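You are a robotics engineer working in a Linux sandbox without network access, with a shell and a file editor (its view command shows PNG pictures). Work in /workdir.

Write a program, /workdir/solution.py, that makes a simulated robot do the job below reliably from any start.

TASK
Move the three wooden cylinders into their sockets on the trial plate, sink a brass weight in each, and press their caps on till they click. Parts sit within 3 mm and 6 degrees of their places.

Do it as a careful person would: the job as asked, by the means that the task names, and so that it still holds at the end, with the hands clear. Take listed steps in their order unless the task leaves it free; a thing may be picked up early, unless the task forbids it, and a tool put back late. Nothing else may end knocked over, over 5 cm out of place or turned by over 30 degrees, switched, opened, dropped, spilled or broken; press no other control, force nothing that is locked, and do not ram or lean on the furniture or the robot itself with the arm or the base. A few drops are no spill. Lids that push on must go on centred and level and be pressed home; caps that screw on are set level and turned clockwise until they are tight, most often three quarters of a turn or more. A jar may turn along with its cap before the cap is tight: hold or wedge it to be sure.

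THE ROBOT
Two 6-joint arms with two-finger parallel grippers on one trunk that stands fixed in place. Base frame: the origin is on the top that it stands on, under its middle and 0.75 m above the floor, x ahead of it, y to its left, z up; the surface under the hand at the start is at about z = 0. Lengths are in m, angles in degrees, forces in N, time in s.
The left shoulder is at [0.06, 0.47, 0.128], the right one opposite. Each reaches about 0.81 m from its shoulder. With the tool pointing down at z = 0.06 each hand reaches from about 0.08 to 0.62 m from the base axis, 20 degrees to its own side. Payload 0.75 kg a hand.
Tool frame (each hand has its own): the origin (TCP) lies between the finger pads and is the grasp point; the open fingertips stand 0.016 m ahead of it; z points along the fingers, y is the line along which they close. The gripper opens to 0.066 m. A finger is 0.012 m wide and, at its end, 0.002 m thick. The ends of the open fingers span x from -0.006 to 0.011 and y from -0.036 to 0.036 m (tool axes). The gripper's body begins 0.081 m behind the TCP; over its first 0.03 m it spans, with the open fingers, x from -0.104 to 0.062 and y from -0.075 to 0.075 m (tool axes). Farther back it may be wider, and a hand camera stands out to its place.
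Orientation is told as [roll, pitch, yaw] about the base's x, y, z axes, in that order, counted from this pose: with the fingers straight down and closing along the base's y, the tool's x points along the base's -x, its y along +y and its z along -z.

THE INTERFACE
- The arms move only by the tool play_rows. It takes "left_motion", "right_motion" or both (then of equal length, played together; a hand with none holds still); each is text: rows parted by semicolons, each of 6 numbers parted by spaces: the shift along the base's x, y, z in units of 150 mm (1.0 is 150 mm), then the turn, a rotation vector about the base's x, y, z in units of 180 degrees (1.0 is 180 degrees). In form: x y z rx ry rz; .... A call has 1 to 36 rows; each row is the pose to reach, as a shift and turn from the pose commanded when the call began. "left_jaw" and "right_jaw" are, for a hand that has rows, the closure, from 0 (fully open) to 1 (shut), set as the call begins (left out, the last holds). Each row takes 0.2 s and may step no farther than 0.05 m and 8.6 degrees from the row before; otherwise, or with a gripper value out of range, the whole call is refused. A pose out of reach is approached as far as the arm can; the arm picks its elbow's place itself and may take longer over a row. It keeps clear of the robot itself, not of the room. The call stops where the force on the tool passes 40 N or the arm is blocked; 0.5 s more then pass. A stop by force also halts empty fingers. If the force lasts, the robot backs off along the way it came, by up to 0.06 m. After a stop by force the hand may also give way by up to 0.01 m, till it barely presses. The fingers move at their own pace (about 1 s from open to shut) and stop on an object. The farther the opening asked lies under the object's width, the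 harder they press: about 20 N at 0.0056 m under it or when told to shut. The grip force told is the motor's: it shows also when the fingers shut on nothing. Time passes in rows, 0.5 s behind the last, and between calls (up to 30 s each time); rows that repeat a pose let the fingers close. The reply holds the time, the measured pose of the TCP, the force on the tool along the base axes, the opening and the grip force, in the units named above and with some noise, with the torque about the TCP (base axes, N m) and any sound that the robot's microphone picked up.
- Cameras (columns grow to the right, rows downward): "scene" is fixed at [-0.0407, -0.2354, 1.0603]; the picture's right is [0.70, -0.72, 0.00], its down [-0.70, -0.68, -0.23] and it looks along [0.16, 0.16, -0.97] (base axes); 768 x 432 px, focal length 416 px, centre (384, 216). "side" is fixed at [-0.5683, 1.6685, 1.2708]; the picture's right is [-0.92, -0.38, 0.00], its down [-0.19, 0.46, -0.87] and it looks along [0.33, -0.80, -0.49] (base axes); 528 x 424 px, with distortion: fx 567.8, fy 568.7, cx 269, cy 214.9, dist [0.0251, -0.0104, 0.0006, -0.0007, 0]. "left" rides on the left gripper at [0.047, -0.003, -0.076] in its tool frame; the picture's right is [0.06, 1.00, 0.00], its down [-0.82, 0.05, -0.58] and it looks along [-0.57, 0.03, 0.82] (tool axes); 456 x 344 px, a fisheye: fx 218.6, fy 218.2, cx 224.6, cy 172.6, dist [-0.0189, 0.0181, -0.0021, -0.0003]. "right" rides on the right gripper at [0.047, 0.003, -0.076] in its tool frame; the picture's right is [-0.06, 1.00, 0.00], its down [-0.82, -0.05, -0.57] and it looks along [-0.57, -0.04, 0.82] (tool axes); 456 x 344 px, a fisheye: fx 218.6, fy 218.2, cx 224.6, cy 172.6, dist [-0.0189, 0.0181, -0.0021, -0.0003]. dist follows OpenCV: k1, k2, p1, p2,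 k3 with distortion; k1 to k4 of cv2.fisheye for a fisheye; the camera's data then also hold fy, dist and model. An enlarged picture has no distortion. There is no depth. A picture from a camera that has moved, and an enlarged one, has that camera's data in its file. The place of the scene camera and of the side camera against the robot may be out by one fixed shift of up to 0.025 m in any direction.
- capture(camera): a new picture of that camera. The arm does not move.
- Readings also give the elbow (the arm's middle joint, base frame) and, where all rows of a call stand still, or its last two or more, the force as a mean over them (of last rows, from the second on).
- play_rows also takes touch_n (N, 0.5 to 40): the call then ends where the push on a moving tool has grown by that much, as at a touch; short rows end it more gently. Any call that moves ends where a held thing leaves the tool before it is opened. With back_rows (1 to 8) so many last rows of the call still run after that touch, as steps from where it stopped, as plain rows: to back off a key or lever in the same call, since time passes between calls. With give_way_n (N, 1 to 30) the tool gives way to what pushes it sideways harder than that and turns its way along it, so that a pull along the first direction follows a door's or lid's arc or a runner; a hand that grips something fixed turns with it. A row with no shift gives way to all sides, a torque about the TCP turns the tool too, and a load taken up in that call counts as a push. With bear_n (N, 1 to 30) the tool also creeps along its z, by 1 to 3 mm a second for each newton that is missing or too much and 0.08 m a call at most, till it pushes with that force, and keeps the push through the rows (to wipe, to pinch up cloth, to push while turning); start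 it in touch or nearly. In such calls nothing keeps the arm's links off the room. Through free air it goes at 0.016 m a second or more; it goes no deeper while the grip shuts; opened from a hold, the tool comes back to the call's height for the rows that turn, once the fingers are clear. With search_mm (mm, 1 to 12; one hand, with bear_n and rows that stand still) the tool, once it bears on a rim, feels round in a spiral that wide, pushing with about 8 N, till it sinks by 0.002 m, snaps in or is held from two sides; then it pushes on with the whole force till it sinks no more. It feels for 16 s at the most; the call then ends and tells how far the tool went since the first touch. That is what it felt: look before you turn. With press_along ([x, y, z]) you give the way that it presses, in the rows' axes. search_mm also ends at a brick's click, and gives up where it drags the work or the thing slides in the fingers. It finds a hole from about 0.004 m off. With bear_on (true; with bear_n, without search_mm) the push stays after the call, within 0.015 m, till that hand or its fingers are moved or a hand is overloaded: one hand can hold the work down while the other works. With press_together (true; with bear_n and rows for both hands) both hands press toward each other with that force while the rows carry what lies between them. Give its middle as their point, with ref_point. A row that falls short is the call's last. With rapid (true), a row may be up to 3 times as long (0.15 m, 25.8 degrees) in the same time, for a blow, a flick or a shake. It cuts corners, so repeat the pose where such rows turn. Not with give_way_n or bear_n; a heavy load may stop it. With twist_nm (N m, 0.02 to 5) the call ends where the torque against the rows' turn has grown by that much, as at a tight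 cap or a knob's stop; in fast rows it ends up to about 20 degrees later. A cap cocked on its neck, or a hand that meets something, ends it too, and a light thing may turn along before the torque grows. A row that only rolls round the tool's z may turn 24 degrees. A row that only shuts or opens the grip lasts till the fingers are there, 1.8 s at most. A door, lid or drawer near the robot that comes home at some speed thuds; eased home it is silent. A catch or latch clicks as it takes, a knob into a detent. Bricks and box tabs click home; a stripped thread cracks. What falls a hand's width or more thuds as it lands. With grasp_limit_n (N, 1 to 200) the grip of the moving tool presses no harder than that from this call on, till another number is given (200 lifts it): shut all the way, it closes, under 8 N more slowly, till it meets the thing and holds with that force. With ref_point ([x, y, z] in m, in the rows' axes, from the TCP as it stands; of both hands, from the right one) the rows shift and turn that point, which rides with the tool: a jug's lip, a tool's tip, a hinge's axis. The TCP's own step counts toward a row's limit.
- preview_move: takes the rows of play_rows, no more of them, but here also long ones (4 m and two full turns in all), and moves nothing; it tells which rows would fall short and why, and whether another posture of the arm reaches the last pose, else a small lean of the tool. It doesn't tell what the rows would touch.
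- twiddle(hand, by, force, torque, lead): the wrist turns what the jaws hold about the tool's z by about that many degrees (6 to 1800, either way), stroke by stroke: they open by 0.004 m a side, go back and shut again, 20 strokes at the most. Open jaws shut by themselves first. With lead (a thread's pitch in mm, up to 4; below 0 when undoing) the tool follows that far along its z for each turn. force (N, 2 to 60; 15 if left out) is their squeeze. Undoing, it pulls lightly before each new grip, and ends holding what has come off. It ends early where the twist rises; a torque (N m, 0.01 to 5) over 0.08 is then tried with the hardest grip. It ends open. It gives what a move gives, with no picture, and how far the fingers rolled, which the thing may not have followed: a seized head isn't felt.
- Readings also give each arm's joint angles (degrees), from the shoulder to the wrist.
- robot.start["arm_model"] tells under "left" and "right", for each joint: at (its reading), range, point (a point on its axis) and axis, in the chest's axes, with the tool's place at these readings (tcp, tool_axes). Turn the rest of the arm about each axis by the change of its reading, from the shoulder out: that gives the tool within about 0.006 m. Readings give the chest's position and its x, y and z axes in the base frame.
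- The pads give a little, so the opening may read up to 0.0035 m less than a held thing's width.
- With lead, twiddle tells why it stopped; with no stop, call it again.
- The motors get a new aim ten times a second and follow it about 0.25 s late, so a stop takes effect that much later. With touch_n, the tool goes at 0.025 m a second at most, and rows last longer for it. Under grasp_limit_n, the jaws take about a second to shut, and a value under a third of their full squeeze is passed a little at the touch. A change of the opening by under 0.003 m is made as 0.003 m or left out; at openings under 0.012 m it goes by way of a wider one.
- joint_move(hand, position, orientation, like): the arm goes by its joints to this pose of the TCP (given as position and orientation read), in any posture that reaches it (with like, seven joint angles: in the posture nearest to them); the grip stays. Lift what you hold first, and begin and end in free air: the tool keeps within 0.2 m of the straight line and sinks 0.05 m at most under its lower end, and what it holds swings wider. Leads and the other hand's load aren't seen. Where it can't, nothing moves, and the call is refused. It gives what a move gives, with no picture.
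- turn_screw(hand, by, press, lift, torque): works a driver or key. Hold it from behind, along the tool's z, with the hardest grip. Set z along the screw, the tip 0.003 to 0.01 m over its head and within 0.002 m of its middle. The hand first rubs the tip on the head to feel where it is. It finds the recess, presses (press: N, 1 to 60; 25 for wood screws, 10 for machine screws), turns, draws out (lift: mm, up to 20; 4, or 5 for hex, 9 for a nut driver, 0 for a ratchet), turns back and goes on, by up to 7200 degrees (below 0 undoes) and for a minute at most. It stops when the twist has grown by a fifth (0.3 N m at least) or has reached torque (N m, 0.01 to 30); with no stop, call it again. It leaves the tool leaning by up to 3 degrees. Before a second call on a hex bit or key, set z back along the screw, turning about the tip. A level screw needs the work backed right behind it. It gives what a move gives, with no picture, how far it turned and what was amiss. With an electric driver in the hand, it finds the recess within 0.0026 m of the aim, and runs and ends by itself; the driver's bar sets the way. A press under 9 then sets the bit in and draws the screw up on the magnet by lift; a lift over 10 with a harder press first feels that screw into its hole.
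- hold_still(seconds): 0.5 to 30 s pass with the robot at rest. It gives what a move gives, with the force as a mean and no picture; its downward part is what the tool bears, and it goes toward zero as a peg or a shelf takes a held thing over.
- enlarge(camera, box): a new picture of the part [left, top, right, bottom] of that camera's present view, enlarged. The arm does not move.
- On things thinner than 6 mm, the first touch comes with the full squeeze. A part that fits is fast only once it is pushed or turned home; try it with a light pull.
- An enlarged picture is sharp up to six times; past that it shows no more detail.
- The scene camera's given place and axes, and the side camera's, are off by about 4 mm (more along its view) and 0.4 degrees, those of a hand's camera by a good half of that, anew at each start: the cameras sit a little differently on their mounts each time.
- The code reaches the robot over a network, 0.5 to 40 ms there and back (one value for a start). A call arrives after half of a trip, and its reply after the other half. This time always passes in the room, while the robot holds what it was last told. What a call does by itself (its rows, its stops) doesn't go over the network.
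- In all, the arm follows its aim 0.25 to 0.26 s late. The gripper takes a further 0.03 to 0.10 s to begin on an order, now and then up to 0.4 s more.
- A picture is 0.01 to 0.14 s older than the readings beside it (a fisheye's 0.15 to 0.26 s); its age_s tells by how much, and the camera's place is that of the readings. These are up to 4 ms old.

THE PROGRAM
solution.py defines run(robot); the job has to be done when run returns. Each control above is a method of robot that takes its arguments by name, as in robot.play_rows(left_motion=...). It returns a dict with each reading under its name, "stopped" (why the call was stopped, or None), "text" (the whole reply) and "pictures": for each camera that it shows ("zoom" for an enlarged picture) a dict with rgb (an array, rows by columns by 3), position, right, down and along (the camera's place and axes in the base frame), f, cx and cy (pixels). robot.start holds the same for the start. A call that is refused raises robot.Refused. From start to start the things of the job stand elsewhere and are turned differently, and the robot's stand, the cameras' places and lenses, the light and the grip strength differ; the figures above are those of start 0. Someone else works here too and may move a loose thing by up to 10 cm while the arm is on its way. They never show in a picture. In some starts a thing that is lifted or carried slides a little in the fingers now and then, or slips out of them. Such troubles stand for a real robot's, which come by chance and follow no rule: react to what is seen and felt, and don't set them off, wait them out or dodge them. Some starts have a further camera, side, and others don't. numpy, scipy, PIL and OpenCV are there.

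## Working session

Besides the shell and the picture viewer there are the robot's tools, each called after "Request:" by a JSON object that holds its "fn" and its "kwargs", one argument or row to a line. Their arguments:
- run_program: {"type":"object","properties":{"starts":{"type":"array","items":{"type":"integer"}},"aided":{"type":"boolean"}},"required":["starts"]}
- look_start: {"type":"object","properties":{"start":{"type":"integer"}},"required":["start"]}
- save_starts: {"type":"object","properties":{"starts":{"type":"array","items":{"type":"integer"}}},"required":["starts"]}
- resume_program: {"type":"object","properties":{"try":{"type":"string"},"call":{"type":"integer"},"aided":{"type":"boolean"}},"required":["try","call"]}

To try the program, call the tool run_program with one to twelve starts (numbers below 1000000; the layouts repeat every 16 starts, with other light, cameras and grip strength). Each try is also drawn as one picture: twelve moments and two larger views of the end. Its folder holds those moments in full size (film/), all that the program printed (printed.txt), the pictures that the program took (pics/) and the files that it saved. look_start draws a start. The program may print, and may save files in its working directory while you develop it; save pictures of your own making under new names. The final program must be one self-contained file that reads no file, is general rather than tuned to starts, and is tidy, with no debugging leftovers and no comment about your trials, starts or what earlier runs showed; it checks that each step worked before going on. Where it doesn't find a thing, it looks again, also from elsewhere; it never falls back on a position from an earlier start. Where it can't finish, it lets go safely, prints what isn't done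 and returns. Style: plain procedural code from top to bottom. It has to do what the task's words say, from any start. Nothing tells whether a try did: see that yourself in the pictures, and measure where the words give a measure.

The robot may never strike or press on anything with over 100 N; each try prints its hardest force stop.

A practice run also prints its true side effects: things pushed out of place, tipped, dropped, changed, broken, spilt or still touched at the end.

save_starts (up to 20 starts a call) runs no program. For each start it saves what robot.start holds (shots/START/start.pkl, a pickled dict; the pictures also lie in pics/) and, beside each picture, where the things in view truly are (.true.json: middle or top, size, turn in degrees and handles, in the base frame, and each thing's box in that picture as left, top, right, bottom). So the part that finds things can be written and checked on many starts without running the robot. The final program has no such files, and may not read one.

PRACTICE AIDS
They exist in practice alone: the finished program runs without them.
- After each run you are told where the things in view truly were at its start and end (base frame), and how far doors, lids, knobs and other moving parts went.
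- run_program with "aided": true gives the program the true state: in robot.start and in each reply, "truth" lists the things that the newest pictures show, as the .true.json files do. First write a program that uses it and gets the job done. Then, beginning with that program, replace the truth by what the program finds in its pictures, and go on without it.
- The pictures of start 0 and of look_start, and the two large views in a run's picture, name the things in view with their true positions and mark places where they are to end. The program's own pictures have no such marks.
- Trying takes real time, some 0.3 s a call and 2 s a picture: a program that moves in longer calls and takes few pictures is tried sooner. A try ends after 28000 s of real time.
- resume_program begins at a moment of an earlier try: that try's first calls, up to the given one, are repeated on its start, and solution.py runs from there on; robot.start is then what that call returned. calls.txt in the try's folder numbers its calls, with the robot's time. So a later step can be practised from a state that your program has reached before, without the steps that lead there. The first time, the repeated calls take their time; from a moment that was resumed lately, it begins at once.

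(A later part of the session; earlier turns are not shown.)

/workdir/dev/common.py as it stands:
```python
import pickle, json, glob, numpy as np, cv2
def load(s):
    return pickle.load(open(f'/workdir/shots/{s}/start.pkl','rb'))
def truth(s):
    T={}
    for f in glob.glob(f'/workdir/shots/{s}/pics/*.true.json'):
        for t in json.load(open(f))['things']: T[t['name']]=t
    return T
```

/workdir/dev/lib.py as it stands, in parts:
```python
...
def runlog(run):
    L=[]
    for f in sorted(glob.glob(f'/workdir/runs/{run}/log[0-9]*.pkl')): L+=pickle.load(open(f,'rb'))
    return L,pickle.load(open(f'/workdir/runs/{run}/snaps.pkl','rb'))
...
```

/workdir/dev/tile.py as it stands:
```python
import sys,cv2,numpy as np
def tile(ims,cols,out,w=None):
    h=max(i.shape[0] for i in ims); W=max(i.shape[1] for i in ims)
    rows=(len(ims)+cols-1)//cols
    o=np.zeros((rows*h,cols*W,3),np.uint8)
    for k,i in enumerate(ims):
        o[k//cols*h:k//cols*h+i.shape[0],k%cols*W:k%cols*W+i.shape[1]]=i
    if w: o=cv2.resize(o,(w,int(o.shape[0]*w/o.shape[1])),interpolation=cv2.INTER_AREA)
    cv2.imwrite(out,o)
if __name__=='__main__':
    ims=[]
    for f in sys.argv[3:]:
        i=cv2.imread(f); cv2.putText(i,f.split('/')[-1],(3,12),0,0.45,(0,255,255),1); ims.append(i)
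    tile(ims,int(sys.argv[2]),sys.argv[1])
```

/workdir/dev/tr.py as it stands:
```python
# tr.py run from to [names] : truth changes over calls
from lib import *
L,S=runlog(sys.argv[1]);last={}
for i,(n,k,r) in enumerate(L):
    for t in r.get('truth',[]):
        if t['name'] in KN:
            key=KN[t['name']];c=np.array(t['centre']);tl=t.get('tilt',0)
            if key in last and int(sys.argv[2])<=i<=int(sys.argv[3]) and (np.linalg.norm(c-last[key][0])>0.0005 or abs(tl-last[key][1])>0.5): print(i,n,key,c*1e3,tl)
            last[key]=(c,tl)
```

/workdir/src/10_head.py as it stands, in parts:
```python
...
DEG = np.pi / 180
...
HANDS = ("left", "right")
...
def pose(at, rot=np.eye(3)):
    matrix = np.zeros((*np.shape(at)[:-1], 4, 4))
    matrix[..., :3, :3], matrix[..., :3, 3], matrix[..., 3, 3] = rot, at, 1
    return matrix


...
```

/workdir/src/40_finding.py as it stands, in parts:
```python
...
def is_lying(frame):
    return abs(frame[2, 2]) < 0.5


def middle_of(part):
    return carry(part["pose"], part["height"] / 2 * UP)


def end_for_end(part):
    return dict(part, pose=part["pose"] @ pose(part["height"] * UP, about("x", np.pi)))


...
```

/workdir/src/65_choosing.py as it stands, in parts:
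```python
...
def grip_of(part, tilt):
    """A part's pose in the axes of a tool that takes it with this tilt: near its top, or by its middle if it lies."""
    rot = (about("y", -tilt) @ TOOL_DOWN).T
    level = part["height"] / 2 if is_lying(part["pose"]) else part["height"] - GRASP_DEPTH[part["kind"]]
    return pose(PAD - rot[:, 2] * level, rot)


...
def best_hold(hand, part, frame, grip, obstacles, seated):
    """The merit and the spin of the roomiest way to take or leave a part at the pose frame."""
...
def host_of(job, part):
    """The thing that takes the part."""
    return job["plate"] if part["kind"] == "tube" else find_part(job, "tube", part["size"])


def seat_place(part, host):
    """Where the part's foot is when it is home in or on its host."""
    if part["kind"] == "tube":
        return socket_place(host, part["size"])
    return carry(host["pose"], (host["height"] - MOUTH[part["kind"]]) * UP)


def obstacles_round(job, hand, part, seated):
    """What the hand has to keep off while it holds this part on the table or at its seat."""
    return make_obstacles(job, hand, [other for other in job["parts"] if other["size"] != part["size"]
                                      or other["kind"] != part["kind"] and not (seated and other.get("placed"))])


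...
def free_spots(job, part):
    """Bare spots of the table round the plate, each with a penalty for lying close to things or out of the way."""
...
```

```bash
cd /workdir && cat n.sh; for r in 012_start3 012_start15 012_start0 012_start1; do echo "#### $r"; grep -E "==|TROUBLE|left:|map " runs/$r/notes.txt | cut -c1-200; done
```

```text
#!/bin/bash
# n.sh run from to : notes between call numbers, short
awk -v a=$2 -v b=$3 '{if ($0 ~ /^\[/) {n=substr($1,2)+0}} n>=a && n<=b' /workdir/runs/$1/notes.txt | grep -v "stops so far" | sed -E 's/ +/ /g' | cut -c1-${4:-190}
#### 012_start3
[27 18s] map t0[ 9. -2.] t1[ 8. -1.] t2[ 7. -2.] w1[ 8. -2.] w2[ 7. -2.] w0[ 8. -1.] c2[ 7. -2.] c0[ 8. -2.] c1[ 8. -2.] missing []
[37 18s] == medium cylinder right tilt 10 merit 30 spot None
[100 68s]   left: seated True support 0.87 off 1.3 clicked False
[105 68s] == large cylinder right tilt 10 merit 18 spot [0.14 0.   0.  ]
[151 109s]   left: seated False support 1.00 off 0.0 clicked False
[158 109s] == large cylinder left tilt 10 merit 30 spot None
[228 172s]   left: seated True support 0.80 off 1.0 clicked False
[236 172s] == small cylinder left tilt 10 merit 18 spot [0.14 0.   0.  ]
[274 207s]   left: seated False support 1.00 off 0.0 clicked False
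[282 207s] == small cylinder right tilt 10 merit 30 spot None
[339 257s]   left: seated True support 0.91 off 0.9 clicked False
[348 257s] == large weight left tilt 10 merit 30 spot None
[408 308s]   left: seated True support 0.90 off 0.3 clicked False
[417 308s] == medium weight right tilt 15 merit 28 spot None
[471 353s]   left: seated True support 0.93 off 0.9 clicked False
[475 353s] == small weight right tilt 15 merit 29 spot None
[529 395s]   left: seated True support 0.91 off 0.4 clicked False
[537 395s] == small cap right tilt 10 merit 29 spot None
[591 440s]   left: seated True support 0.95 off 0.3 clicked True
[596 440s] == medium cap left tilt 20 merit 22 spot None
[652 491s]   left: seated True support 0.81 off 0.4 clicked True
[655 491s] == large cap right tilt -10 merit 18 spot [ 0.18 -0.05  0.  ]
[687 526s]   left: seated False support 1.00 off 0.0 clicked False
[690 526s] == large cap left tilt 25 merit 25 spot None
[709 552s] TROUBLE the fingers have not closed on the large cap
[713 556s]   left: seated False support 0.39 off 0.0 clicked True
[721 556s] == large cap left tilt 30 merit 24 spot None
[725 561s] TROUBLE the large cap is not where it was
[729 564s]   left: seated False support 0.48 off 0.0 clicked True
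[736 564s] == large cap left tilt 25 merit 25 spot None
[740 569s] TROUBLE the large cap is not where it was
[744 572s]   left: seated False support 0.41 off 0.0 clicked True
[751 572s] == large cap right tilt -20 merit 15 spot [0.19 0.   0.  ]
[757 593s] TROUBLE the large cap is not where it was
[761 596s]   left: seated False support 0.21 off 0.0 clicked False
[770 596s] == large cap left tilt 10 merit 30 spot None
[916 727s] TROUBLE the large cap does not go into its seat
[937 747s]   left: seated False support 0.92 off 0.0 clicked False
[940 747s] == large cap left tilt 10 merit 30 spot None
[1068 848s] TROUBLE the large cap does not go into its seat
[1091 871s]   left: seated False support 0.89 off 0.0 clicked False
[1095 871s] == large cap left tilt 10 merit 30 spot None
[1153 917s]   left: seated True support 0.95 off 0.2 clicked True
#### 012_start15
[30 20s] map t1[-10.  -1.] t0[-11.  -1.] t2[-8. -2.] w1[-11.  -2.] w2[-10.  -1.] w0[-9. -1.] c2[-10.  -1.] c0[-10.  -1.] c1[-9. -1.] missing []
[44 20s] == medium cylinder right tilt 10 merit 30 spot None
[109 68s]   left: seated True support 0.92 off 0.6 clicked False
[118 68s] == large cylinder right tilt 20 merit 27 spot None
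[186 123s]   left: seated True support 0.90 off 0.7 clicked False
[196 123s] == small cylinder left tilt 20 merit 15 spot [ 0.21 -0.06  0.  ]
[237 163s]   left: seated False support 1.00 off 0.0 clicked False
[248 163s] == small cylinder right tilt 10 merit 30 spot None
[305 213s]   left: seated True support 0.88 off 1.1 clicked False
[316 213s] == large weight left tilt 10 merit 29 spot None
[346 240s] TROUBLE stopped in row 7 (left hand): the held thing left the tool; the commanded pose is now the measured one
[350 243s]   left: seated False support 0.02 off 0.0 clicked False
[374 243s] == medium weight right tilt -0 merit 27 spot None
[431 293s]   left: seated True support 0.98 off 0.8 clicked False
[440 293s] == small weight right tilt 10 merit 29 spot None
[494 338s]   left: seated True support 0.91 off 0.1 clicked False
[503 338s] == large weight left tilt -60 merit -48 spot [0.22 0.15 0.  ]
[503 338s] TROUBLE the large weight is out of reach
[512 338s] == large weight left tilt -60 merit -48 spot [0.22 0.15 0.  ]
[512 338s] TROUBLE the large weight is out of reach
[521 338s] == large weight left tilt -60 merit -48 spot [0.22 0.15 0.  ]
[521 338s] TROUBLE the large weight is out of reach
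[530 338s] == large weight left tilt -60 merit -48 spot [0.22 0.15 0.  ]
[530 338s] TROUBLE the large weight is out of reach
[539 338s] == large weight left tilt -60 merit -48 spot [0.22 0.15 0.  ]
[539 338s] TROUBLE the large weight is out of reach
[548 338s] == large weight left tilt -60 merit -48 spot [0.22 0.15 0.  ]
[548 338s] TROUBLE the large weight is out of reach
[557 338s] == large weight left tilt -60 merit -48 spot [0.22 0.15 0.  ]
[557 338s] TROUBLE the large weight is out of reach
[566 338s] == large weight left tilt -60 merit -48 spot [0.22 0.15 0.  ]
[566 338s] TROUBLE the large weight is out of reach
#### 012_start0
[29 20s] map t0[-6.  4.] t2[-5.  5.] t1[-5.  4.] w1[-6.  4.] w2[-5.  4.] w0[-5.  4.] c0[-5.  4.] c2[-5.  4.] c1[-5.  4.] missing []
[41 20s] == medium cylinder left tilt 10 merit 30 spot None
[94 68s]   left: seated True support 0.85 off 0.9 clicked False
[103 68s] == large cylinder right tilt 40 merit 11 spot [0.08 0.16 0.  ]
[143 114s]   left: seated False support 0.94 off 0.0 clicked False
[152 114s] == large cylinder left tilt 10 merit 30 spot None
[214 170s]   left: seated True support 0.85 off 1.1 clicked False
[223 170s] == small cylinder left tilt -10 merit 15 spot [0.33 0.   0.  ]
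[264 210s]   left: seated False support 0.99 off 0.0 clicked False
[273 210s] == small cylinder right tilt 10 merit 30 spot None
[330 259s]   left: seated True support 0.92 off 1.1 clicked False
[341 259s] == medium weight right tilt 10 merit 29 spot None
[405 309s]   left: seated True support 0.97 off 0.8 clicked False
[416 309s] == large weight left tilt 10 merit 22 spot None
[479 368s]   left: seated True support 0.95 off 1.3 clicked False
[488 368s] == small weight left tilt 30 merit -11 spot None
[490 372s] TROUBLE there is no clear way for the left arm
[494 375s]   left: seated False support 0.81 off 0.0 clicked False
[503 375s] == small weight left tilt 30 merit -7 spot None
[507 383s] TROUBLE the small weight is not where it was
[511 386s]   left: seated False support 0.12 off 0.0 clicked False
[528 386s] == small weight right tilt -35 merit -42 spot [ 0.08 -0.13  0.  ]
[528 386s] TROUBLE the small weight is out of reach
[537 386s] == small weight right tilt -35 merit -42 spot [ 0.08 -0.13  0.  ]
[537 386s] TROUBLE the small weight is out of reach
[546 386s] == small weight right tilt -35 merit -42 spot [ 0.08 -0.13  0.  ]
[546 386s] TROUBLE the small weight is out of reach
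[555 386s] == small weight right tilt -35 merit -42 spot [ 0.08 -0.13  0.  ]
[555 386s] TROUBLE the small weight is out of reach
[564 386s] == small weight right tilt -35 merit -42 spot [ 0.08 -0.13  0.  ]
[564 386s] TROUBLE the small weight is out of reach
[573 386s] == small weight right tilt -35 merit -42 spot [ 0.08 -0.13  0.  ]
[573 386s] TROUBLE the small weight is out of reach
[582 386s] == small weight right tilt -35 merit -42 spot [ 0.08 -0.13  0.  ]
[582 386s] TROUBLE the small weight is out of reach
#### 012_start1
[27 21s] map t0[-6. -4.] t1[-7. -4.] t2[-7. -3.] w1[-5. -4.] w0[-6. -4.] w2[-6. -5.] c0[-6. -4.] c2[-6. -5.] c1[-7. -5.] missing []
[37 21s] == medium cylinder left tilt 10 merit 30 spot None
[105 79s]   left: seated True support 0.84 off 0.5 clicked False
[112 79s] == large cylinder right tilt 10 merit 17 spot [0.11 0.   0.  ]
[117 91s] TROUBLE the large cylinder is not where it was
[121 94s]   left: seated False support 0.87 off 0.0 clicked False
[127 94s] == large cylinder right tilt 10 merit 17 spot [0.11 0.   0.  ]
[168 129s]   left: seated False support 0.93 off 0.0 clicked False
[176 129s] == large cylinder left tilt 10 merit 30 spot None
[238 186s]   left: seated True support 0.84 off 1.1 clicked False
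[246 186s] == small cylinder left tilt 10 merit 16 spot [ 0.1  -0.05  0.  ]
[284 222s]   left: seated False support 0.97 off 0.0 clicked False
[293 222s] == small cylinder right tilt 10 merit 29 spot None
[347 274s]   left: seated True support 0.93 off 0.7 clicked False
[355 274s] == medium weight right tilt 10 merit 29 spot None
[411 321s]   left: seated True support 0.93 off 0.2 clicked False
[419 321s] == small weight right tilt 10 merit 30 spot None
[474 364s]   left: seated True support 0.96 off 0.7 clicked False
[480 364s] == large weight left tilt -20 merit 9 spot [0.08 0.1  0.  ]
[519 409s]   left: seated False support 0.87 off 0.0 clicked False
[528 409s] == large weight left tilt 10 merit 30 spot None
[583 456s]   left: seated True support 0.97 off 1.3 clicked False
[590 456s] == medium cap left tilt 15 merit 29 spot None
[653 509s]   left: seated True support 0.80 off 0.3 clicked True
[662 509s] == small cap right tilt 10 merit 29 spot None
[715 559s]   left: seated True support 1.00 off 0.5 clicked True
[718 559s] == large cap right tilt 30 merit 25 spot None
[782 616s]   left: seated True support 0.97 off 0.7 clicked True
```

```bash
cd /workdir && ./n.sh 012_start3 680 800 170; cd dev; python tr.py 012_start3 660 780
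```

```text
[683 523s] rest [-0.5 -2.6 0.7]
[687 526s] look [ 0.6 -0.3 -1.1] [-0.1 -0.6 0.1] p:0.95/172 t0:0.93/15 t2:1.00/26 c0:1.00/76
[687 526s] left: seated False support 1.00 off 0.0 clicked False
[689 526s] spot cap [ 0.492 -0.287] scene 0:0.31 0:0.04
[690 526s] spot cap [ 0.093 -0.053] scene 0:0.76 0:0.69 0:0.44
[690 526s] == large cap left tilt 25 merit 25 spot None
[690 526s] travel right to [ 0.28 -0.47 0.32] room [30. 30. 83.]
[693 533s] travel left to [ 0.089 -0.064 0.079] room [78. 31. 31.]
[695 540s] look [ 26.2 -12.9 1.1] [-1.8 -7. 18.4] c0:0.59/64
[695 540s] pick off [-30.9 12.1 -48.4 0.3 5.6 -18.6]
[697 542s] look [-1.8 -5.7 -4.2] [-3.9 0.5 1.9] c0:0.67/89
[697 542s] pick off [ 1.5 7.1 6.3 3.2 -0.7 -2.2]
[699 544s] look [-0.4 2.1 2. ] [ 1.1 1.4 -0.9] c0:0.62/90
[699 544s] pick off [-1.6 -1.8 -1. -1.3 -1.5 0.8]
[701 545s] look [ 0.7 -5.4 -0.2] [-2. -0.2 2.7] c0:0.42/90
[701 545s] pick off [-0.9 5.3 0.6 1.8 0.1 -2.5]
[703 546s] look [ 0.3 -5. -0.6] [-1.8 -0.2 2.8] c0:0.44/90
[703 546s] pick off [ 0.3 4.8 0.7 1.9 0.2 -2.8]
[709 552s] opening 0.0 for 0.053
[709 552s] TROUBLE the fingers have not closed on the large cap
[713 556s] look [0.9 2.5 0. ] [ 1.3 -0.5 -0.9] c0:0.39/80
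[713 556s] left: seated False support 0.39 off 0.0 clicked True
[714 556s] look [0. 0. 0.] [0. 0. 0.] 
[715 556s] spot cap [-0.084 0.007] left 0:0.54 0:0.46 0:0.39 0L:0.37
[716 556s] spot cap [-0.093 -0.017] left 0:0.56 0:0.50 0:0.39 0L:0.34
[718 556s] spot cap [ 0.492 -0.287] scene 0:0.28 0:0.08
[719 556s] spot cap [ 0.093 -0.053] scene 0:0.81 0:0.78 0:0.50
[720 556s] spot cap [0.48 0.082] scene 0:0.25 0:0.24 0:0.17
[721 556s] spot cap [ 0.036 -0.587] scene 0:0.42 0:0.33 0:0.22
[721 556s] == large cap left tilt 30 merit 24 spot None
[723 560s] travel left to [ 0.093 -0.051 0.079] room [32. 31. 31.]
[725 561s] look [-0.8 4.1 0.2] [-0.3 0.9 -3.1] c0:0.45/84
[725 561s] TROUBLE the large cap is not where it was
[729 564s] look [ 0.6 -0.2 0.3] [-0.2 0. -0.3] c0:0.48/82
[729 564s] left: seated False support 0.48 off 0.0 clicked True
[730 564s] look [0. 0. 0.] [0. 0. 0.] 
[731 564s] spot cap [-0.084 0.016] left 0:0.61 0:0.46 0L:0.45 0L:0.36
[733 564s] spot cap [ 0.492 -0.287] scene 0:0.30 0:0.08
[734 564s] spot cap [ 0.093 -0.053] scene 0:0.83 0:0.80 0:0.54
[735 564s] spot cap [0.48 0.082] scene 0:0.26 0:0.26 0:0.20
[736 564s] spot cap [ 0.036 -0.587] scene 0:0.42 0:0.35 0:0.24
[736 564s] == large cap left tilt 25 merit 25 spot None
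[738 567s] travel left to [ 0.088 -0.064 0.079] room [35. 31. 31.]
[740 569s] look [ 0.1 -3. 2.4] [0.5 1. 2.8] c0:0.49/79
[740 569s] TROUBLE the large cap is not where it was
[744 572s] look [ 1.4 -0.7 0. ] [-0.7 -0.8 0.5] c0:0.41/75
[744 572s] left: seated False support 0.41 off 0.0 clicked True
[745 572s] look [0. 0. 0.] [0. 0. 0.] 
[746 572s] spot cap [-0.15 -0.233] left 0:0.28 0:0.28 0L:0.23 0L:0.22
[747 572s] spot cap [-0.135 -0.017] left 0:0.56 0:0.47 0:0.40 0L:0.31
[749 572s] spot cap [ 0.492 -0.287] scene 0:0.28 0:0.06
[750 572s] spot cap [ 0.093 -0.053] scene 0:0.72 0:0.69 0:0.54
[751 572s] spot cap [0.48 0.082] scene 0:0.28 0:0.20 0:0.19
[751 572s] == large cap right tilt -20 merit 15 spot [0.19 0. 0. ]
[751 572s] travel left to [0.28 0.47 0.32] room [43. 43. 83.]
[754 583s] travel right to [-0.14 -0.016 0.077] room [85. 30. 30.]
[757 593s] look [0. 0. 0.] [0. 0. 0.] c0:0.20/75
[757 593s] TROUBLE the large cap is not where it was
[761 596s] look [0. 0. 0.] [0. 0. 0.] c0:0.21/68
[761 596s] left: seated False support 0.21 off 0.0 clicked False
[762 596s] look [0. 0. 0.] [0. 0. 0.] 
[763 596s] spot cap [-0.138 0.004] right 0:0.19 0:0.15 0L:0.13 0:0.04
[764 596s] spot cap [-0.135 -0.14 ] right 0:0.26 0L:0.23 0L:0.21
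[765 596s] spot cap [-0.114 0.154] right 0:0.57 0:0.44 0:0.33
[767 596s] spot cap [ 0.18 -0.053] scene 0:0.98 0:0.17
[768 596s] spot cap [ 0.492 -0.287] scene 0:0.30 0:0.06
[769 596s] spot cap [ 0.093 -0.053] scene 0:0.78 0:0.63 0:0.52
[770 596s] spot cap [0.48 0.082] scene 0:0.28 0:0.22 0:0.20
[770 596s] == large cap left tilt 10 merit 30 spot None
[770 596s] travel right to [ 0.28 -0.47 0.32] room [26. 26. 83.]
[774 610s] travel left to [ 0.183 -0.052 0.079] room [89. 31. 31.]
[776 615s] look [-26.6 17. -3.1] [ 14. 5.3 -11.8] p:0.42/84 t1:0.41/22 c0:0.88/75
[776 615s] pick off [-15.7 -26.1 -43.3 -13.6 -3.6 13.9]
[780 620s] look [ 1.2 2.7 -1.7] [ 1.6 -2.4 -3.6] p:0.98/84 t1:0.75/4 c0:0.88/90
[780 620s] pick off [-2.2 3.4 3.2 -1.7 2.3 3.5]
[783 623s] look [-0.2 -0.2 0.5] [ 0.1 0. -0.5] p:0.99/84 t1:0.40/5 c0:0.87/90
[783 623s] pick off [ 2.3 0.7 -0.6 -0.2 0.3 0.6]
[786 626s] look [ 0.7 -0.1 0.6] [-0.1 0.1 -0. ] p:0.96/46 c0:0.52/90
[786 626s] pick off [-1.8 -1.1 -0.1 0. -0.4 -0.2]
[789 628s] opening 0.0512 for 0.053
[791 630s] look [ 0.4 0.7 -2. ] [ 0.1 0.1 -0.1] p:0.97/92 t1:0.78/9 c0:0.97/90 grip [ 2.8 -0. 9.9] [-10.2 -1.4]
[792 630s] travel left to [0.324 0.073 0.261] room [36. 19. 19.]
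[794 633s] look [-0.5 -0.8 2.7] [-0.5 0.3 -0.6] p:0.96/125 t0:0.95/42 t1:0.18/11 w0:0.50/12 c2:1.00/8 c0:0.94/129 grip [ 3.2 0.1 10. ] [-7.9 -0.8]
[800 638s] look [ 2.1 2. -1.8] [0.4 0.2 0.2] p:0.94/123 t0:0.96/25 t1:0.91/11 c1:1.00/8 c0:0.91/126 grip [ 2.7 0. 10. ] [-10.1 -1.4]
[800 638s] hover 38 off [ 3. 2.1 -0.9] lean 2.4
667 play_rows ('cap', 0) [ 108. -282.   16.] 0
669 play_rows ('cap', 0) [ 107. -282.   73.] 0
671 capture ('cap', 0) [ 108. -281.   73.] 0
672 play_rows ('cap', 0) [174. -51.  58.] 2
674 play_rows ('cap', 0) [177. -47.  21.] 1
675 play_rows ('cap', 0) [177. -46.  20.] 0
677 play_rows ('cap', 0) [174. -48.  24.] 2
680 play_rows ('cap', 0) [174. -50.  16.] 0
684 play_rows ('cap', 0) [175. -50.  16.] 0
777 play_rows ('cap', 0) [174. -51.  16.] 0
```

```bash
cd /workdir/dev && cat lib.py show.py relook.py tr.py moved.py
```

```text
import glob,pickle,json,time,sys
for _f in sorted(glob.glob('/workdir/src/*.py')): exec(compile(open(_f).read(),_f,'exec'))
np.set_printoptions(precision=2,suppress=True,linewidth=200)
from common import load,truth
from tile import tile
KN={'tall wooden cylinder':('tube',0),'medium wooden cylinder':('tube',1),'short wooden cylinder':('tube',2),'large brass weight':('weight',0),'medium brass weight':('weight',1),'small brass weight':('weight',2),'large cylinder cap':('cap',0),'medium cylinder cap':('cap',1),'small cylinder cap':('cap',2)}
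def true_parts(s):
    T=truth(s); return [make_part(*KN[n],pose([*T[n]['centre'][:2],0])) for n in KN]
def draw(view,camera,things,scale=1,spacing=0.016,reach=0.01):
    o=np.clip(view['image'][:,:,::-1]*150,0,255).astype('u1'); o=cv2.resize(o,None,fx=scale,fy=scale,interpolation=cv2.INTER_CUBIC)
    e=expected_edges(things,range(len(things)),camera[:3,3],spacing); off,q,g=find_edges([view],camera,e,reach)
    uv,ins=pixels(view,camera,e['point'])
    for u,a,b,c in zip(uv[ins],off[ins],q[ins],g[ins]):
        cv2.circle(o,tuple((((u+.5)*scale-.5)*16).astype(int).tolist()),14,(0,255,0) if b>.3 and abs(a)<1.5*c else (255,255,0) if b>.3 else (255,0,255),-1,cv2.LINE_AA,4)
    return o
def note(t): print(t)
def note_look(job,arm,views,camera,things,reach,tool):
    global LAST; LAST=(views,camera,things)
    g=gap(tool,true_tool(arm)); print(f"   look {reach/DEG:.0f} d {(g[:3]*1e3).round(1)} {(g[3:]/DEG).round(1)} "+" ".join(f"{t['kind'][0]}{t.get('size','')}:{t['support']:.2f}/{t['shown']}" for t in things if t.get('shown',0)>0))
def note_map(job): pass
import types
def runlog(run):
    L=[]
    for f in sorted(glob.glob(f'/workdir/runs/{run}/log[0-9]*.pkl')): L+=pickle.load(open(f,'rb'))
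    return L,pickle.load(open(f'/workdir/runs/{run}/snaps.pkl','rb'))
def dec(r):
    return dict(r,pictures={c:dict(p,rgb=cv2.imdecode(p['rgb'],1)) for c,p in r['pictures'].items()})
def pic(L,i): return list(dec(L[i][2])['pictures'].values())[0]
def fake(L,i):
    st=[i]
    def m(name):
        def f(**k):
            assert L[st[0]][0]==name,(L[st[0]][0],name); st[0]+=1; return dec(L[st[0]-1][2])
        return f
    return types.SimpleNamespace(start=dec(L[0][2]),Refused=KeyError,**{n:m(n) for n in ('play_rows','capture','enlarge','hold_still')})
def fitted(L,S,i):
    s=[s for s in S if s[0]=='fitted' and s[1]<=i<s[1]+s[2]][-1]
    p=pic(L,s[1]);g=grey_of(p)
    return [make_view(pic(L,s[1]+k),g) for k in range(s[2])],s[3],s[4]
# show.py run cols idx[r] ...   (r = raw)
from lib import *
L,S=runlog(sys.argv[1]);ims=[]
for a in sys.argv[3:]:
    i=int(a.rstrip('r'))
    if a.endswith('r'): o=pic(L,i)['rgb'][:,:,::-1].copy(); o=cv2.resize(o,None,fx=1.4,fy=1.4,interpolation=cv2.INTER_CUBIC)
    else:
        v,c,t=fitted(L,S,i);o=draw(v[L[i][0]=='enlarge'],c,t,1.4)
    cv2.putText(o,a,(5,20),0,.7,(0,255,255),2);ims.append(o)
tile(ims,int(sys.argv[2]),'/workdir/tmp/o.png',min(1400,640*int(sys.argv[2])))
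# relook.py run idx... : rerun look() offline
from lib import *
import lib
L,S=runlog(sys.argv[1]);ims=[]
for i in map(int,sys.argv[2:]):
    job,a,k=[s for s in S if s[0]=='look' and s[1]<=i][-1][2];job['robot']=fake(L,[s for s in S if s[0]=='look' and s[1]<=i][-1][1])
    look(job,*a,**k);v,c,t=lib.LAST
    ims+=[draw(x,c,t,1.4) for x in v]
tile(ims,2,'/workdir/tmp/o.png')
# tr.py run from to [names] : truth changes over calls
from lib import *
L,S=runlog(sys.argv[1]);last={}
for i,(n,k,r) in enumerate(L):
    for t in r.get('truth',[]):
        if t['name'] in KN:
            key=KN[t['name']];c=np.array(t['centre']);tl=t.get('tilt',0)
            if key in last and int(sys.argv[2])<=i<=int(sys.argv[3]) and (np.linalg.norm(c-last[key][0])>0.0005 or abs(tl-last[key][1])>0.5): print(i,n,key,c*1e3,tl)
            last[key]=(c,tl)
from lib import *
for run in sys.argv[1:]:
    L,S=runlog(run);last={};o=[];tools={}
    for i,(n,k,r) in enumerate(L):
        prev=dict(tools)
        if 'left_position' in r: tools={h:np.array(r[h+'_position']) for h in HANDS}; grips=[h for h in HANDS if r[h+'_grasp_force']>5]
        for t in r.get('truth',[]):
            c=np.array(t.get('centre',t.get('top',[0,0,0])));key=t['name']
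            if key in last and np.linalg.norm(c-last[key][0])>0.012 and min(np.linalg.norm((tools[h]-c)[:2]) for h in HANDS)>0.0 and not any(np.linalg.norm((tools[h]-c)[:2])<0.04 for h in grips): o.append(f"{last[key][1]}->{i} t{r.get('time')}: {key} {last[key][0]*1e3} -> {c*1e3} tilt {t.get('tilt')} hand dist {min(np.linalg.norm(prev[h]-last[key][0]) for h in HANDS):.2f}->{min(np.linalg.norm(tools[h]-last[key][0]) for h in HANDS):.2f}")
            last[key]=(c,i)
    print(run,*o,sep='\n   ')
```

```bash
cd /workdir/dev && python show.py 012_start3 2 688r 690r 695 714r
```

```text
(no output)
```

View /workdir/tmp/o.png

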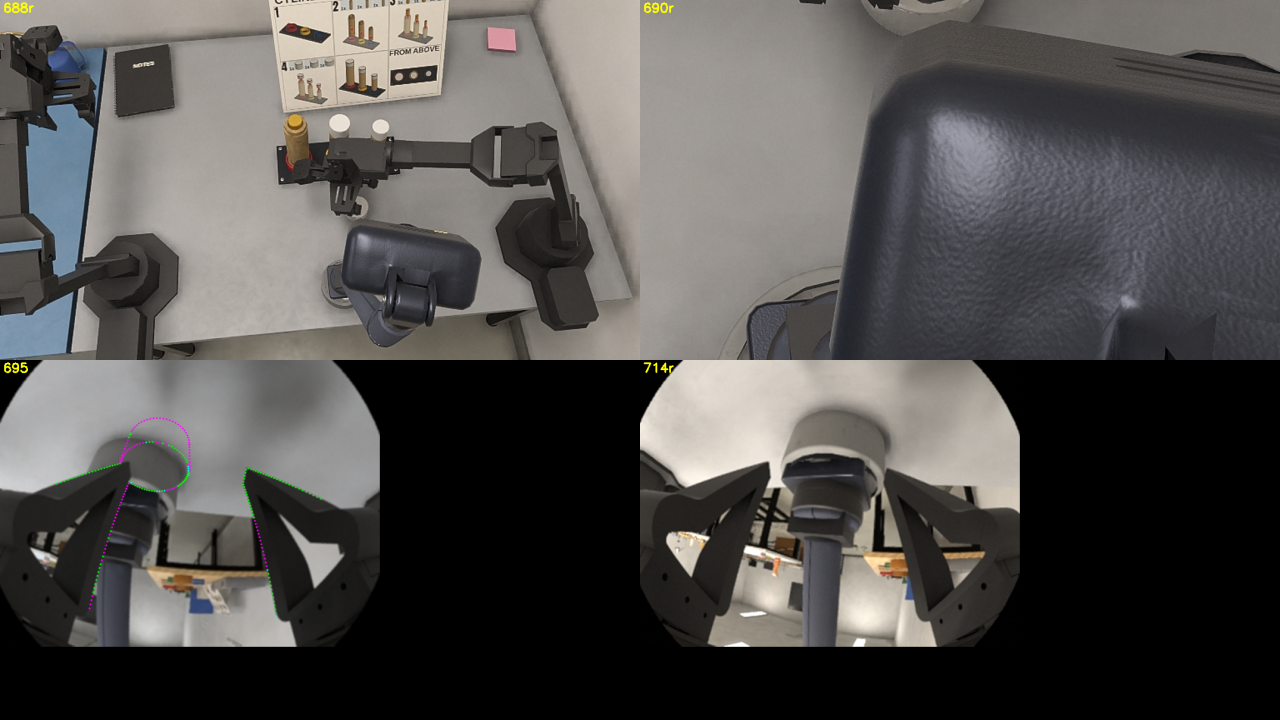

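```bash
cd /workdir && ./n.sh 012_start0 395 530 150 | grep -E "spot|==|TROU|left:" | head -70; ./n.sh 012_start1 110 128 150
```

```text
[405 309s] left: seated True support 0.97 off 0.8 clicked False
[407 309s] spot weight [ 0.099 -0.14 ] scene 2:0.68
[408 309s] spot cap [-0.021 0.553] scene 1:0.42 2:0.36 2:0.22 0:0.20
[409 309s] spot cap [0.672 0.103] scene 1:0.44 0:0.42 0:0.36 1:0.33
[410 309s] spot cap [0.405 0.061] scene 2:0.43 2:0.41 1:0.29 0:0.28
[411 309s] spot cap [0.297 0.124] scene 0:0.34 2:0.32 1:0.29 2:0.23
[412 309s] spot cap [0.672 0.151] scene 0:0.47 1:0.47 2:0.43 0:0.42
[413 309s] spot cap [0.363 0.103] scene 1:0.40 2:0.35 1:0.31 2:0.30
[414 309s] spot cap [ 0.405 -0.155] scene 1:0.24 2:0.24 2:0.22 0:0.20
[415 309s] spot cap [0.405 0.199] scene 2:0.35 2:0.35 1:0.33 2:0.32
[416 309s] spot cap [ 0.363 -0.032] scene 0:0.35 1:0.33 0:0.30 2:0.27
[416 309s] == large weight left tilt 10 merit 22 spot None
[432 333s] spot weight [ 0.096 -0.137] scene 2:0.68
[433 333s] spot weight [ 0.219 -0.038] scene 2:0.65
[434 333s] spot cap [-0.018 0.553] scene 1:0.38 2:0.32 0:0.26 1:0.24
[435 333s] spot cap [ 0.381 -0.566] scene 2:0.41 1:0.31 0:0.20 2:0.16
[436 333s] spot cap [0.672 0.103] scene 1:0.47 1:0.42 0:0.38 0:0.36
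[437 333s] spot cap [ 0.069 -0.014] scene 0:0.39 1:0.38 0:0.33 2:0.32
[438 333s] spot cap [0.672 0.151] scene 0:0.43 1:0.42 0:0.42 2:0.38
[439 333s] spot cap [ 0.408 -0.152] scene 2:0.35 2:0.27 1:0.27 0:0.26
[440 333s] spot cap [0.153 0.547] scene 1:0.36 2:0.32 0:0.28 2:0.28
[479 368s] left: seated True support 0.95 off 1.3 clicked False
[481 368s] spot weight [ 0.096 -0.137] scene 2:0.68
[482 368s] spot cap [0.399 0.208] scene 1:0.53 2:0.41 1:0.40 2:0.35
[483 368s] spot cap [-0.021 0.553] scene 1:0.36 2:0.35 1:0.24 2:0.22
[484 368s] spot cap [0.411 0.091] scene 2:0.43 2:0.41 1:0.36 0:0.33
[485 368s] spot cap [ 0.378 -0.566] scene 2:0.41 1:0.31 0:0.24 0:0.22
[486 368s] spot cap [0.285 0.16 ] scene 1:0.38 2:0.28 0:0.22 1:0.13
[487 368s] spot cap [0.672 0.103] scene 1:0.44 0:0.40 0:0.38 1:0.36
[488 368s] spot cap [0.672 0.151] scene 0:0.47 2:0.41 1:0.40 0:0.40
[488 368s] == small weight left tilt 30 merit -11 spot None
[490 372s] TROUBLE there is no clear way for the left arm
[494 375s] left: seated False support 0.81 off 0.0 clicked False
[496 375s] spot weight [ 0.096 -0.137] scene 2:0.68
[497 375s] spot cap [0.399 0.208] scene 2:0.43 1:0.42 2:0.41 2:0.38
[498 375s] spot cap [-0.021 0.553] scene 2:0.35 1:0.31 1:0.24 2:0.19
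[499 375s] spot cap [0.411 0.091] scene 2:0.41 2:0.41 0:0.33 1:0.31
[500 375s] spot cap [ 0.378 -0.566] scene 2:0.41 1:0.31 0:0.22 0:0.20
[501 375s] spot cap [0.672 0.103] scene 1:0.40 0:0.38 0:0.36 1:0.36
[502 375s] spot cap [0.672 0.151] scene 0:0.43 0:0.40 2:0.38 1:0.38
[503 375s] spot cap [ 0.411 -0.155] scene 1:0.27 2:0.24 2:0.24 0:0.22
[503 375s] == small weight left tilt 30 merit -7 spot None
[507 383s] TROUBLE the small weight is not where it was
[511 386s] left: seated False support 0.12 off 0.0 clicked False
[513 386s] spot weight [ 0.198 -0.002] left 2L:0.30 2L:0.26 2L:0.24 2L:0.21
[514 386s] spot weight [ 0.189 -0.029] left 2L:0.60 2L:0.29 2L:0.24 2L:0.21
[515 386s] spot cap [ 0.621 -0.263] left 0:0.19 0:0.13 0:0.11 2:0.10
[516 386s] spot cap [ 0.648 -0.275] left 2:0.24 0:0.18 1:0.17 0:0.17
[517 386s] spot cap [ 0.597 -0.251] left 0:0.20 1:0.19 2:0.13 0:0.09
[518 386s] spot cap [ 0.675 -0.287] left 0:0.17 1:0.17 1:0.16 2:0.13
[519 386s] spot cap [0.639 0.01 ] left 2:0.60 1:0.57 2:0.52 1:0.52
[521 386s] spot weight [ 0.096 -0.137] scene 2:0.68
[522 386s] spot cap [-0.021 0.553] scene 1:0.38 2:0.35 0:0.32 1:0.29
[523 386s] spot cap [0.672 0.103] scene 1:0.44 0:0.40 0:0.36 1:0.36
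[524 386s] spot cap [ 0.378 -0.566] scene 2:0.41 1:0.29 0:0.20 0:0.20
[525 386s] spot cap [0.672 0.151] scene 0:0.43 0:0.43 2:0.43 1:0.42
[526 386s] spot cap [ 0.408 -0.152] scene 2:0.30 2:0.27 1:0.27 0:0.24
[527 386s] spot cap [0.408 0.079] scene 2:0.43 0:0.33 2:0.27 1:0.27
[528 386s] spot cap [0.405 0.202] scene 1:0.33 2:0.30 2:0.30 0:0.28
[528 386s] == small weight right tilt -35 merit -42 spot [ 0.08 -0.13 0. ]
[528 386s] TROUBLE the small weight is out of reach
[530 386s] spot weight [ 0.096 -0.137] scene 2:0.68
[110 79s] spot cap [0.582 0.244] scene 1:0.44 1:0.33 1:0.29 0:0.23
[111 79s] spot cap [-0.051 -0.599] scene 1:0.31 2:0.24 0:0.23 1:0.22
[112 79s] spot cap [ 0.153 -0.062] scene 2:0.38 1:0.29 2:0.28 0:0.28
[112 79s] == large cylinder right tilt 10 merit 17 spot [0.11 0. 0. ]
[112 79s] travel left to [0.28 0.47 0.32] room [41. 41. 83.]
[115 88s] travel right to [ 0.295 -0.249 0.227] room [80. 31. 31.]
[117 91s] look [-2.1 -8. 12.2] [-1. -1.3 -0.6] p:0.74/154 t0:0.45/117 t1:0.61/18 w1:0.92/37
[117 91s] TROUBLE the large cylinder is not where it was
[121 94s] look [ 1.1 1. -8.8] [0.3 1.1 0.1] p:0.74/163 t0:0.87/127 t1:0.50/16 w1:0.97/39
[121 94s] left: seated False support 0.87 off 0.0 clicked False
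[123 94s] spot weight [ 0.21 -0.05] scene 
[124 94s] spot cap [0.597 0.067] scene 2:0.38 0:0.35 1:0.33 1:0.31
[125 94s] spot cap [-0.057 -0.545] scene 2:0.46 1:0.38 1:0.38 0:0.36
[126 94s] spot cap [0.603 0.556] scene 2:0.39 1:0.31 2:0.30 0:0.23
[127 94s] spot cap [0.579 0.244] scene 1:0.40 1:0.38 1:0.36 2:0.35
[127 94s] == large cylinder right tilt 10 merit 17 spot [0.11 0. 0. ]
```

```bash
cd /workdir/dev && python tr.py 012_start15 330 380; ../n.sh 012_start15 316 352 150 | grep -v spot; cat > t20.py <<'E'
from lib import *
L,S=runlog(sys.argv[1]); last=None
for s in S:
    if s[0] in('choose_way',):
        job,a,k=s[2]
        m=" ".join(f"{p['kind'][0]}{p['size']}{'L' if is_lying(p['pose']) else ''}{(middle_of(p)[:2]*1e3).round().astype(int)}" for p in sorted(job['parts'],key=lambda p:(p['kind'],p['size'])) if not p.get('placed'))
        if m!=last: print(s[1],m)
        last=m
E
python t20.py 012_start15; python t20.py 012_start0
```

```text
332 play_rows ('weight', 0) [240.  30.  69.] 1
335 enlarge ('weight', 0) [240.  29.  70.] 1
346 play_rows ('weight', 0) [205.  32.  15.] 90
[316 213s] travel right to [ 0.28 -0.47 0.32] room [36. 36. 83.]
[319 221s] travel left to [0.231 0.024 0.098] room [78. 30. 30.]
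[321 226s] look [0.4 1.9 5.7] [ 0. -0.3 0.3] p:0.90/126 t1:0.90/30 t0:1.00/11 w2:0.85/33 w0:0.88/97
[321 226s] pick off [ -0.4 -6.7 -53.4 -0.4 0.1 -1. ]
[323 227s] look [-1. -0.7 -2.3] [ 0. 0.1 -0.4] p:0.95/130 t1:0.88/17 t0:1.00/3 w2:0.83/35 w1:0.64/11 w0:0.86/117
[323 227s] pick off [ 1.2 -0.7 3.6 -0.3 -0. 0.1]
[325 228s] look [-0.5 0.1 -1.9] [ 0.1 0.1 -0.1] p:0.95/128 t1:0.88/17 t0:1.00/3 w2:0.86/35 w1:0.79/14 w0:0.84/117
[325 228s] pick off [ 1.7 1. 2.7 0. -0.1 0.6]
[327 230s] look [-0.2 -0.6 0.6] [-0.2 -0.1 -0.1] p:1.00/82 t1:1.00/1 w2:0.78/36 w1:0.73/11 w0:0.98/137
[327 230s] pick off [-0. 0.4 -2.5 0.4 0.1 0.4]
[331 234s] opening 0.0299 for 0.0302
[333 235s] look [-0. -0.1 -1. ] [ 0.1 -0.1 -0. ] p:0.92/123 t1:0.92/24 t0:0.89/9 w2:0.81/16 w0:0.99/112 grip [ 3.5 0.1 12.1] [-10.1 -0.3]
[345 235s] travel left to [0.106 0.073 0.271] room [31. 26. 26.]
[346 240s] STOPPED stopped in row 7 (left hand): the held thing left the tool; the commanded pose is now the measured one
[346 240s] TEXT heard: thud
[346 240s] TROUBLE stopped in row 7 (left hand): the held thing left the tool; the commanded pose is now the measured one
[350 243s] look [-0.7 -0.3 0.2] [-0.1 0.3 0. ] p:0.86/132 t1:1.00/29 t0:1.00/104 w2:0.90/30 c0:1.00/7 w1:0.94/32 w0:0.02/45
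[350 243s] left: seated False support 0.02 off 0.0 clicked False
[351 243s] look [-0. -0.3 0. ] [-0. 0. -0.] p:0.85/132 t1:0.93/30 t0:1.00/104 w2:0.87/30 c0:1.00/7 w1:0.94/32
45 c0[ 151 -239] c1[ 71 248] c2[  72 -260] t0[ 180 -327] t1[190 -92] t2[161 262] w0[231  25] w1[ 215 -446] w2[ 270 -297]
119 c0[ 151 -239] c1[ 71 248] c2[  72 -260] t0[ 180 -327] t2[161 262] w0[231  25] w1[ 215 -446] w2[ 270 -297]
197 c0[ 151 -239] c1[ 71 248] c2[  72 -260] t2[161 262] w0[231  25] w1[ 215 -446] w2[ 270 -297]
249 c0[ 151 -239] c1[ 71 248] c2[  72 -260] t2[212 -63] w0[231  25] w1[ 215 -446] w2[ 270 -297]
317 c0[ 151 -239] c1[ 71 248] c2[  72 -260] w0[231  25] w1[ 215 -446] w2[ 270 -297]
375 c0[ 151 -239] c1[ 71 248] c2[  72 -260] w0L[196  31] w1[ 215 -446] w2[ 270 -297]
441 c0[ 151 -239] c1[ 71 248] c2[  72 -260] w0L[196  31] w2[ 270 -297]
504 c0[ 151 -239] c1[ 71 248] c2[  72 -260] w0L[196  31]
42 c0[ 237 -338] c1[87 50] c2[ 263 -224] t0[ 123 -345] t1[315 147] t2[129 335] w0[ 98 -68] w1[ 204 -234] w2[  95 -138]
104 c0[ 237 -338] c1[87 50] c2[ 263 -224] t0[ 123 -345] t2[129 335] w0[ 98 -68] w1[ 204 -234] w2[195  -4]
153 c0[ 237 -338] c1[87 50] c2[ 263 -224] t0[ 87 156] t2[129 335] w0[ 98 -68] w1[ 204 -234] w2[195  -4]
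224 c0[ 237 -338] c1[87 50] c2[ 263 -224] t2[129 335] w0[ 98 -68] w1[ 204 -234] w2[195  -4]
274 c0[ 237 -338] c1[87 50] c2[ 263 -224] t2[327  -1] w0[ 98 -68] w1[ 204 -234] w2[195  -4]
342 c0[ 237 -338] c1[87 50] c2[ 263 -224] w0[ 98 -68] w1[ 204 -234] w2[195  -4]
417 c0[ 237 -338] c1[87 50] c2[ 263 -224] w0[ 98 -68] w2[195  -4]
489 c0[ 237 -338] c1[87 50] c2[ 263 -224] w2[195  -4]
504 c0[ 237 -338] c1[87 50] c2[ 263 -224] w2[191  -8]
529 c0[ 237 -338] c1[87 50] c2[ 263 -224] w2L[201 -17]
```

```bash
cd /workdir/dev && cat > t21.py <<'E'
from lib import *
L,S=runlog('012_start15')
job,a,k=[s for s in S if s[0]=='choose_way'][-1][2]
part=a[0]; print(part['pose'])
for p in (part,end_for_end(part)):
  for hand in HANDS:
    ob=obstacles_round(job,hand,p,False)
    print(hand,'take',[(t,round(best_hold(hand,p,p['pose'],grip_of(p,t*DEG),ob,False)[0]*1e3)) for t in (-90,-80,-70,-60,-50,-40,-30,30,40,50,60,70,80,90)])
for hand in HANDS:
    ob=obstacles_round(job,hand,part,False)
    sp=free_spots(job,part)
    print(hand,'put',[(t,round(max(best_hold(hand,part,pose(s),grip_of(part,t*DEG),ob,False)[0] for s,_ in sp)*1e3)) for t in (-90,-80,-70,-60,-50,-40,-30,30,40,50,60,70,80,90)])
    ob=obstacles_round(job,hand,part,True)
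    for size in range(3):
      q=dict(part,size=size)
      print(hand,'seat',size,[(t,round(best_hold(hand,q,pose(seat_place(q,host_of(job,q))),grip_of(q,t*DEG),obstacles_round(job,hand,q,True),True)[0]*1e3)) for t in (30,40,50,60,70,80,90)])
E
OMP_NUM_THREADS=1 python t21.py
```

```text
[[ 0.    0.56 -0.83  0.22]
 [ 0.   -0.83 -0.56  0.05]
 [-1.   -0.   -0.    0.02]
 [ 0.    0.    0.    1.  ]]
left take [(-90, 4), (-80, -10), (-70, -20), (-60, -34), (-50, -48), (-40, -57), (-30, -47), (30, -48), (40, -59), (50, -53), (60, -42), (70, -42), (80, -35), (90, -52)]
right take [(-90, 4), (-80, -10), (-70, -20), (-60, -34), (-50, -48), (-40, -57), (-30, -47), (30, -48), (40, -59), (50, -53), (60, -42), (70, -42), (80, -35), (90, -52)]
left take [(-90, -49), (-80, -32), (-70, -5), (-60, 23), (-50, 20), (-40, -5), (-30, -34), (30, -54), (40, -54), (50, -51), (60, -33), (70, -12), (80, 11), (90, 0)]
right take [(-90, -49), (-80, -32), (-70, -34), (-60, -104), (-50, -167), (-40, -223), (-30, -270), (30, -279), (40, -234), (50, -180), (60, -118), (70, -49), (80, 11), (90, 0)]
left put [(-90, -111), (-80, -87), (-70, -61), (-60, -33), (-50, -4), (-40, 26), (-30, 30), (30, 30), (40, 30), (50, 29), (60, 21), (70, 2), (80, -16), (90, -35)]
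left seat 0 [(30, 30), (40, 30), (50, 30), (60, 30), (70, 29), (80, 29), (90, 29)]
left seat 1 [(30, 11), (40, 8), (50, 12), (60, 16), (70, 19), (80, 15), (90, 4)]
left seat 2 [(30, 9), (40, 0), (50, -12), (60, -2), (70, 0), (80, 1), (90, -3)]
right put [(-90, -111), (-80, -87), (-70, -61), (-60, -33), (-50, -4), (-40, 24), (-30, 29), (30, 30), (40, 30), (50, 29), (60, 21), (70, 3), (80, -16), (90, -35)]
right seat 0 [(30, 30), (40, 30), (50, 28), (60, 26), (70, 20), (80, 16), (90, 16)]
right seat 1 [(30, 30), (40, 30), (50, 30), (60, 29), (70, 29), (80, 17), (90, 7)]
right seat 2 [(30, 30), (40, 30), (50, 29), (60, 29), (70, 29), (80, 29), (90, 29)]
```

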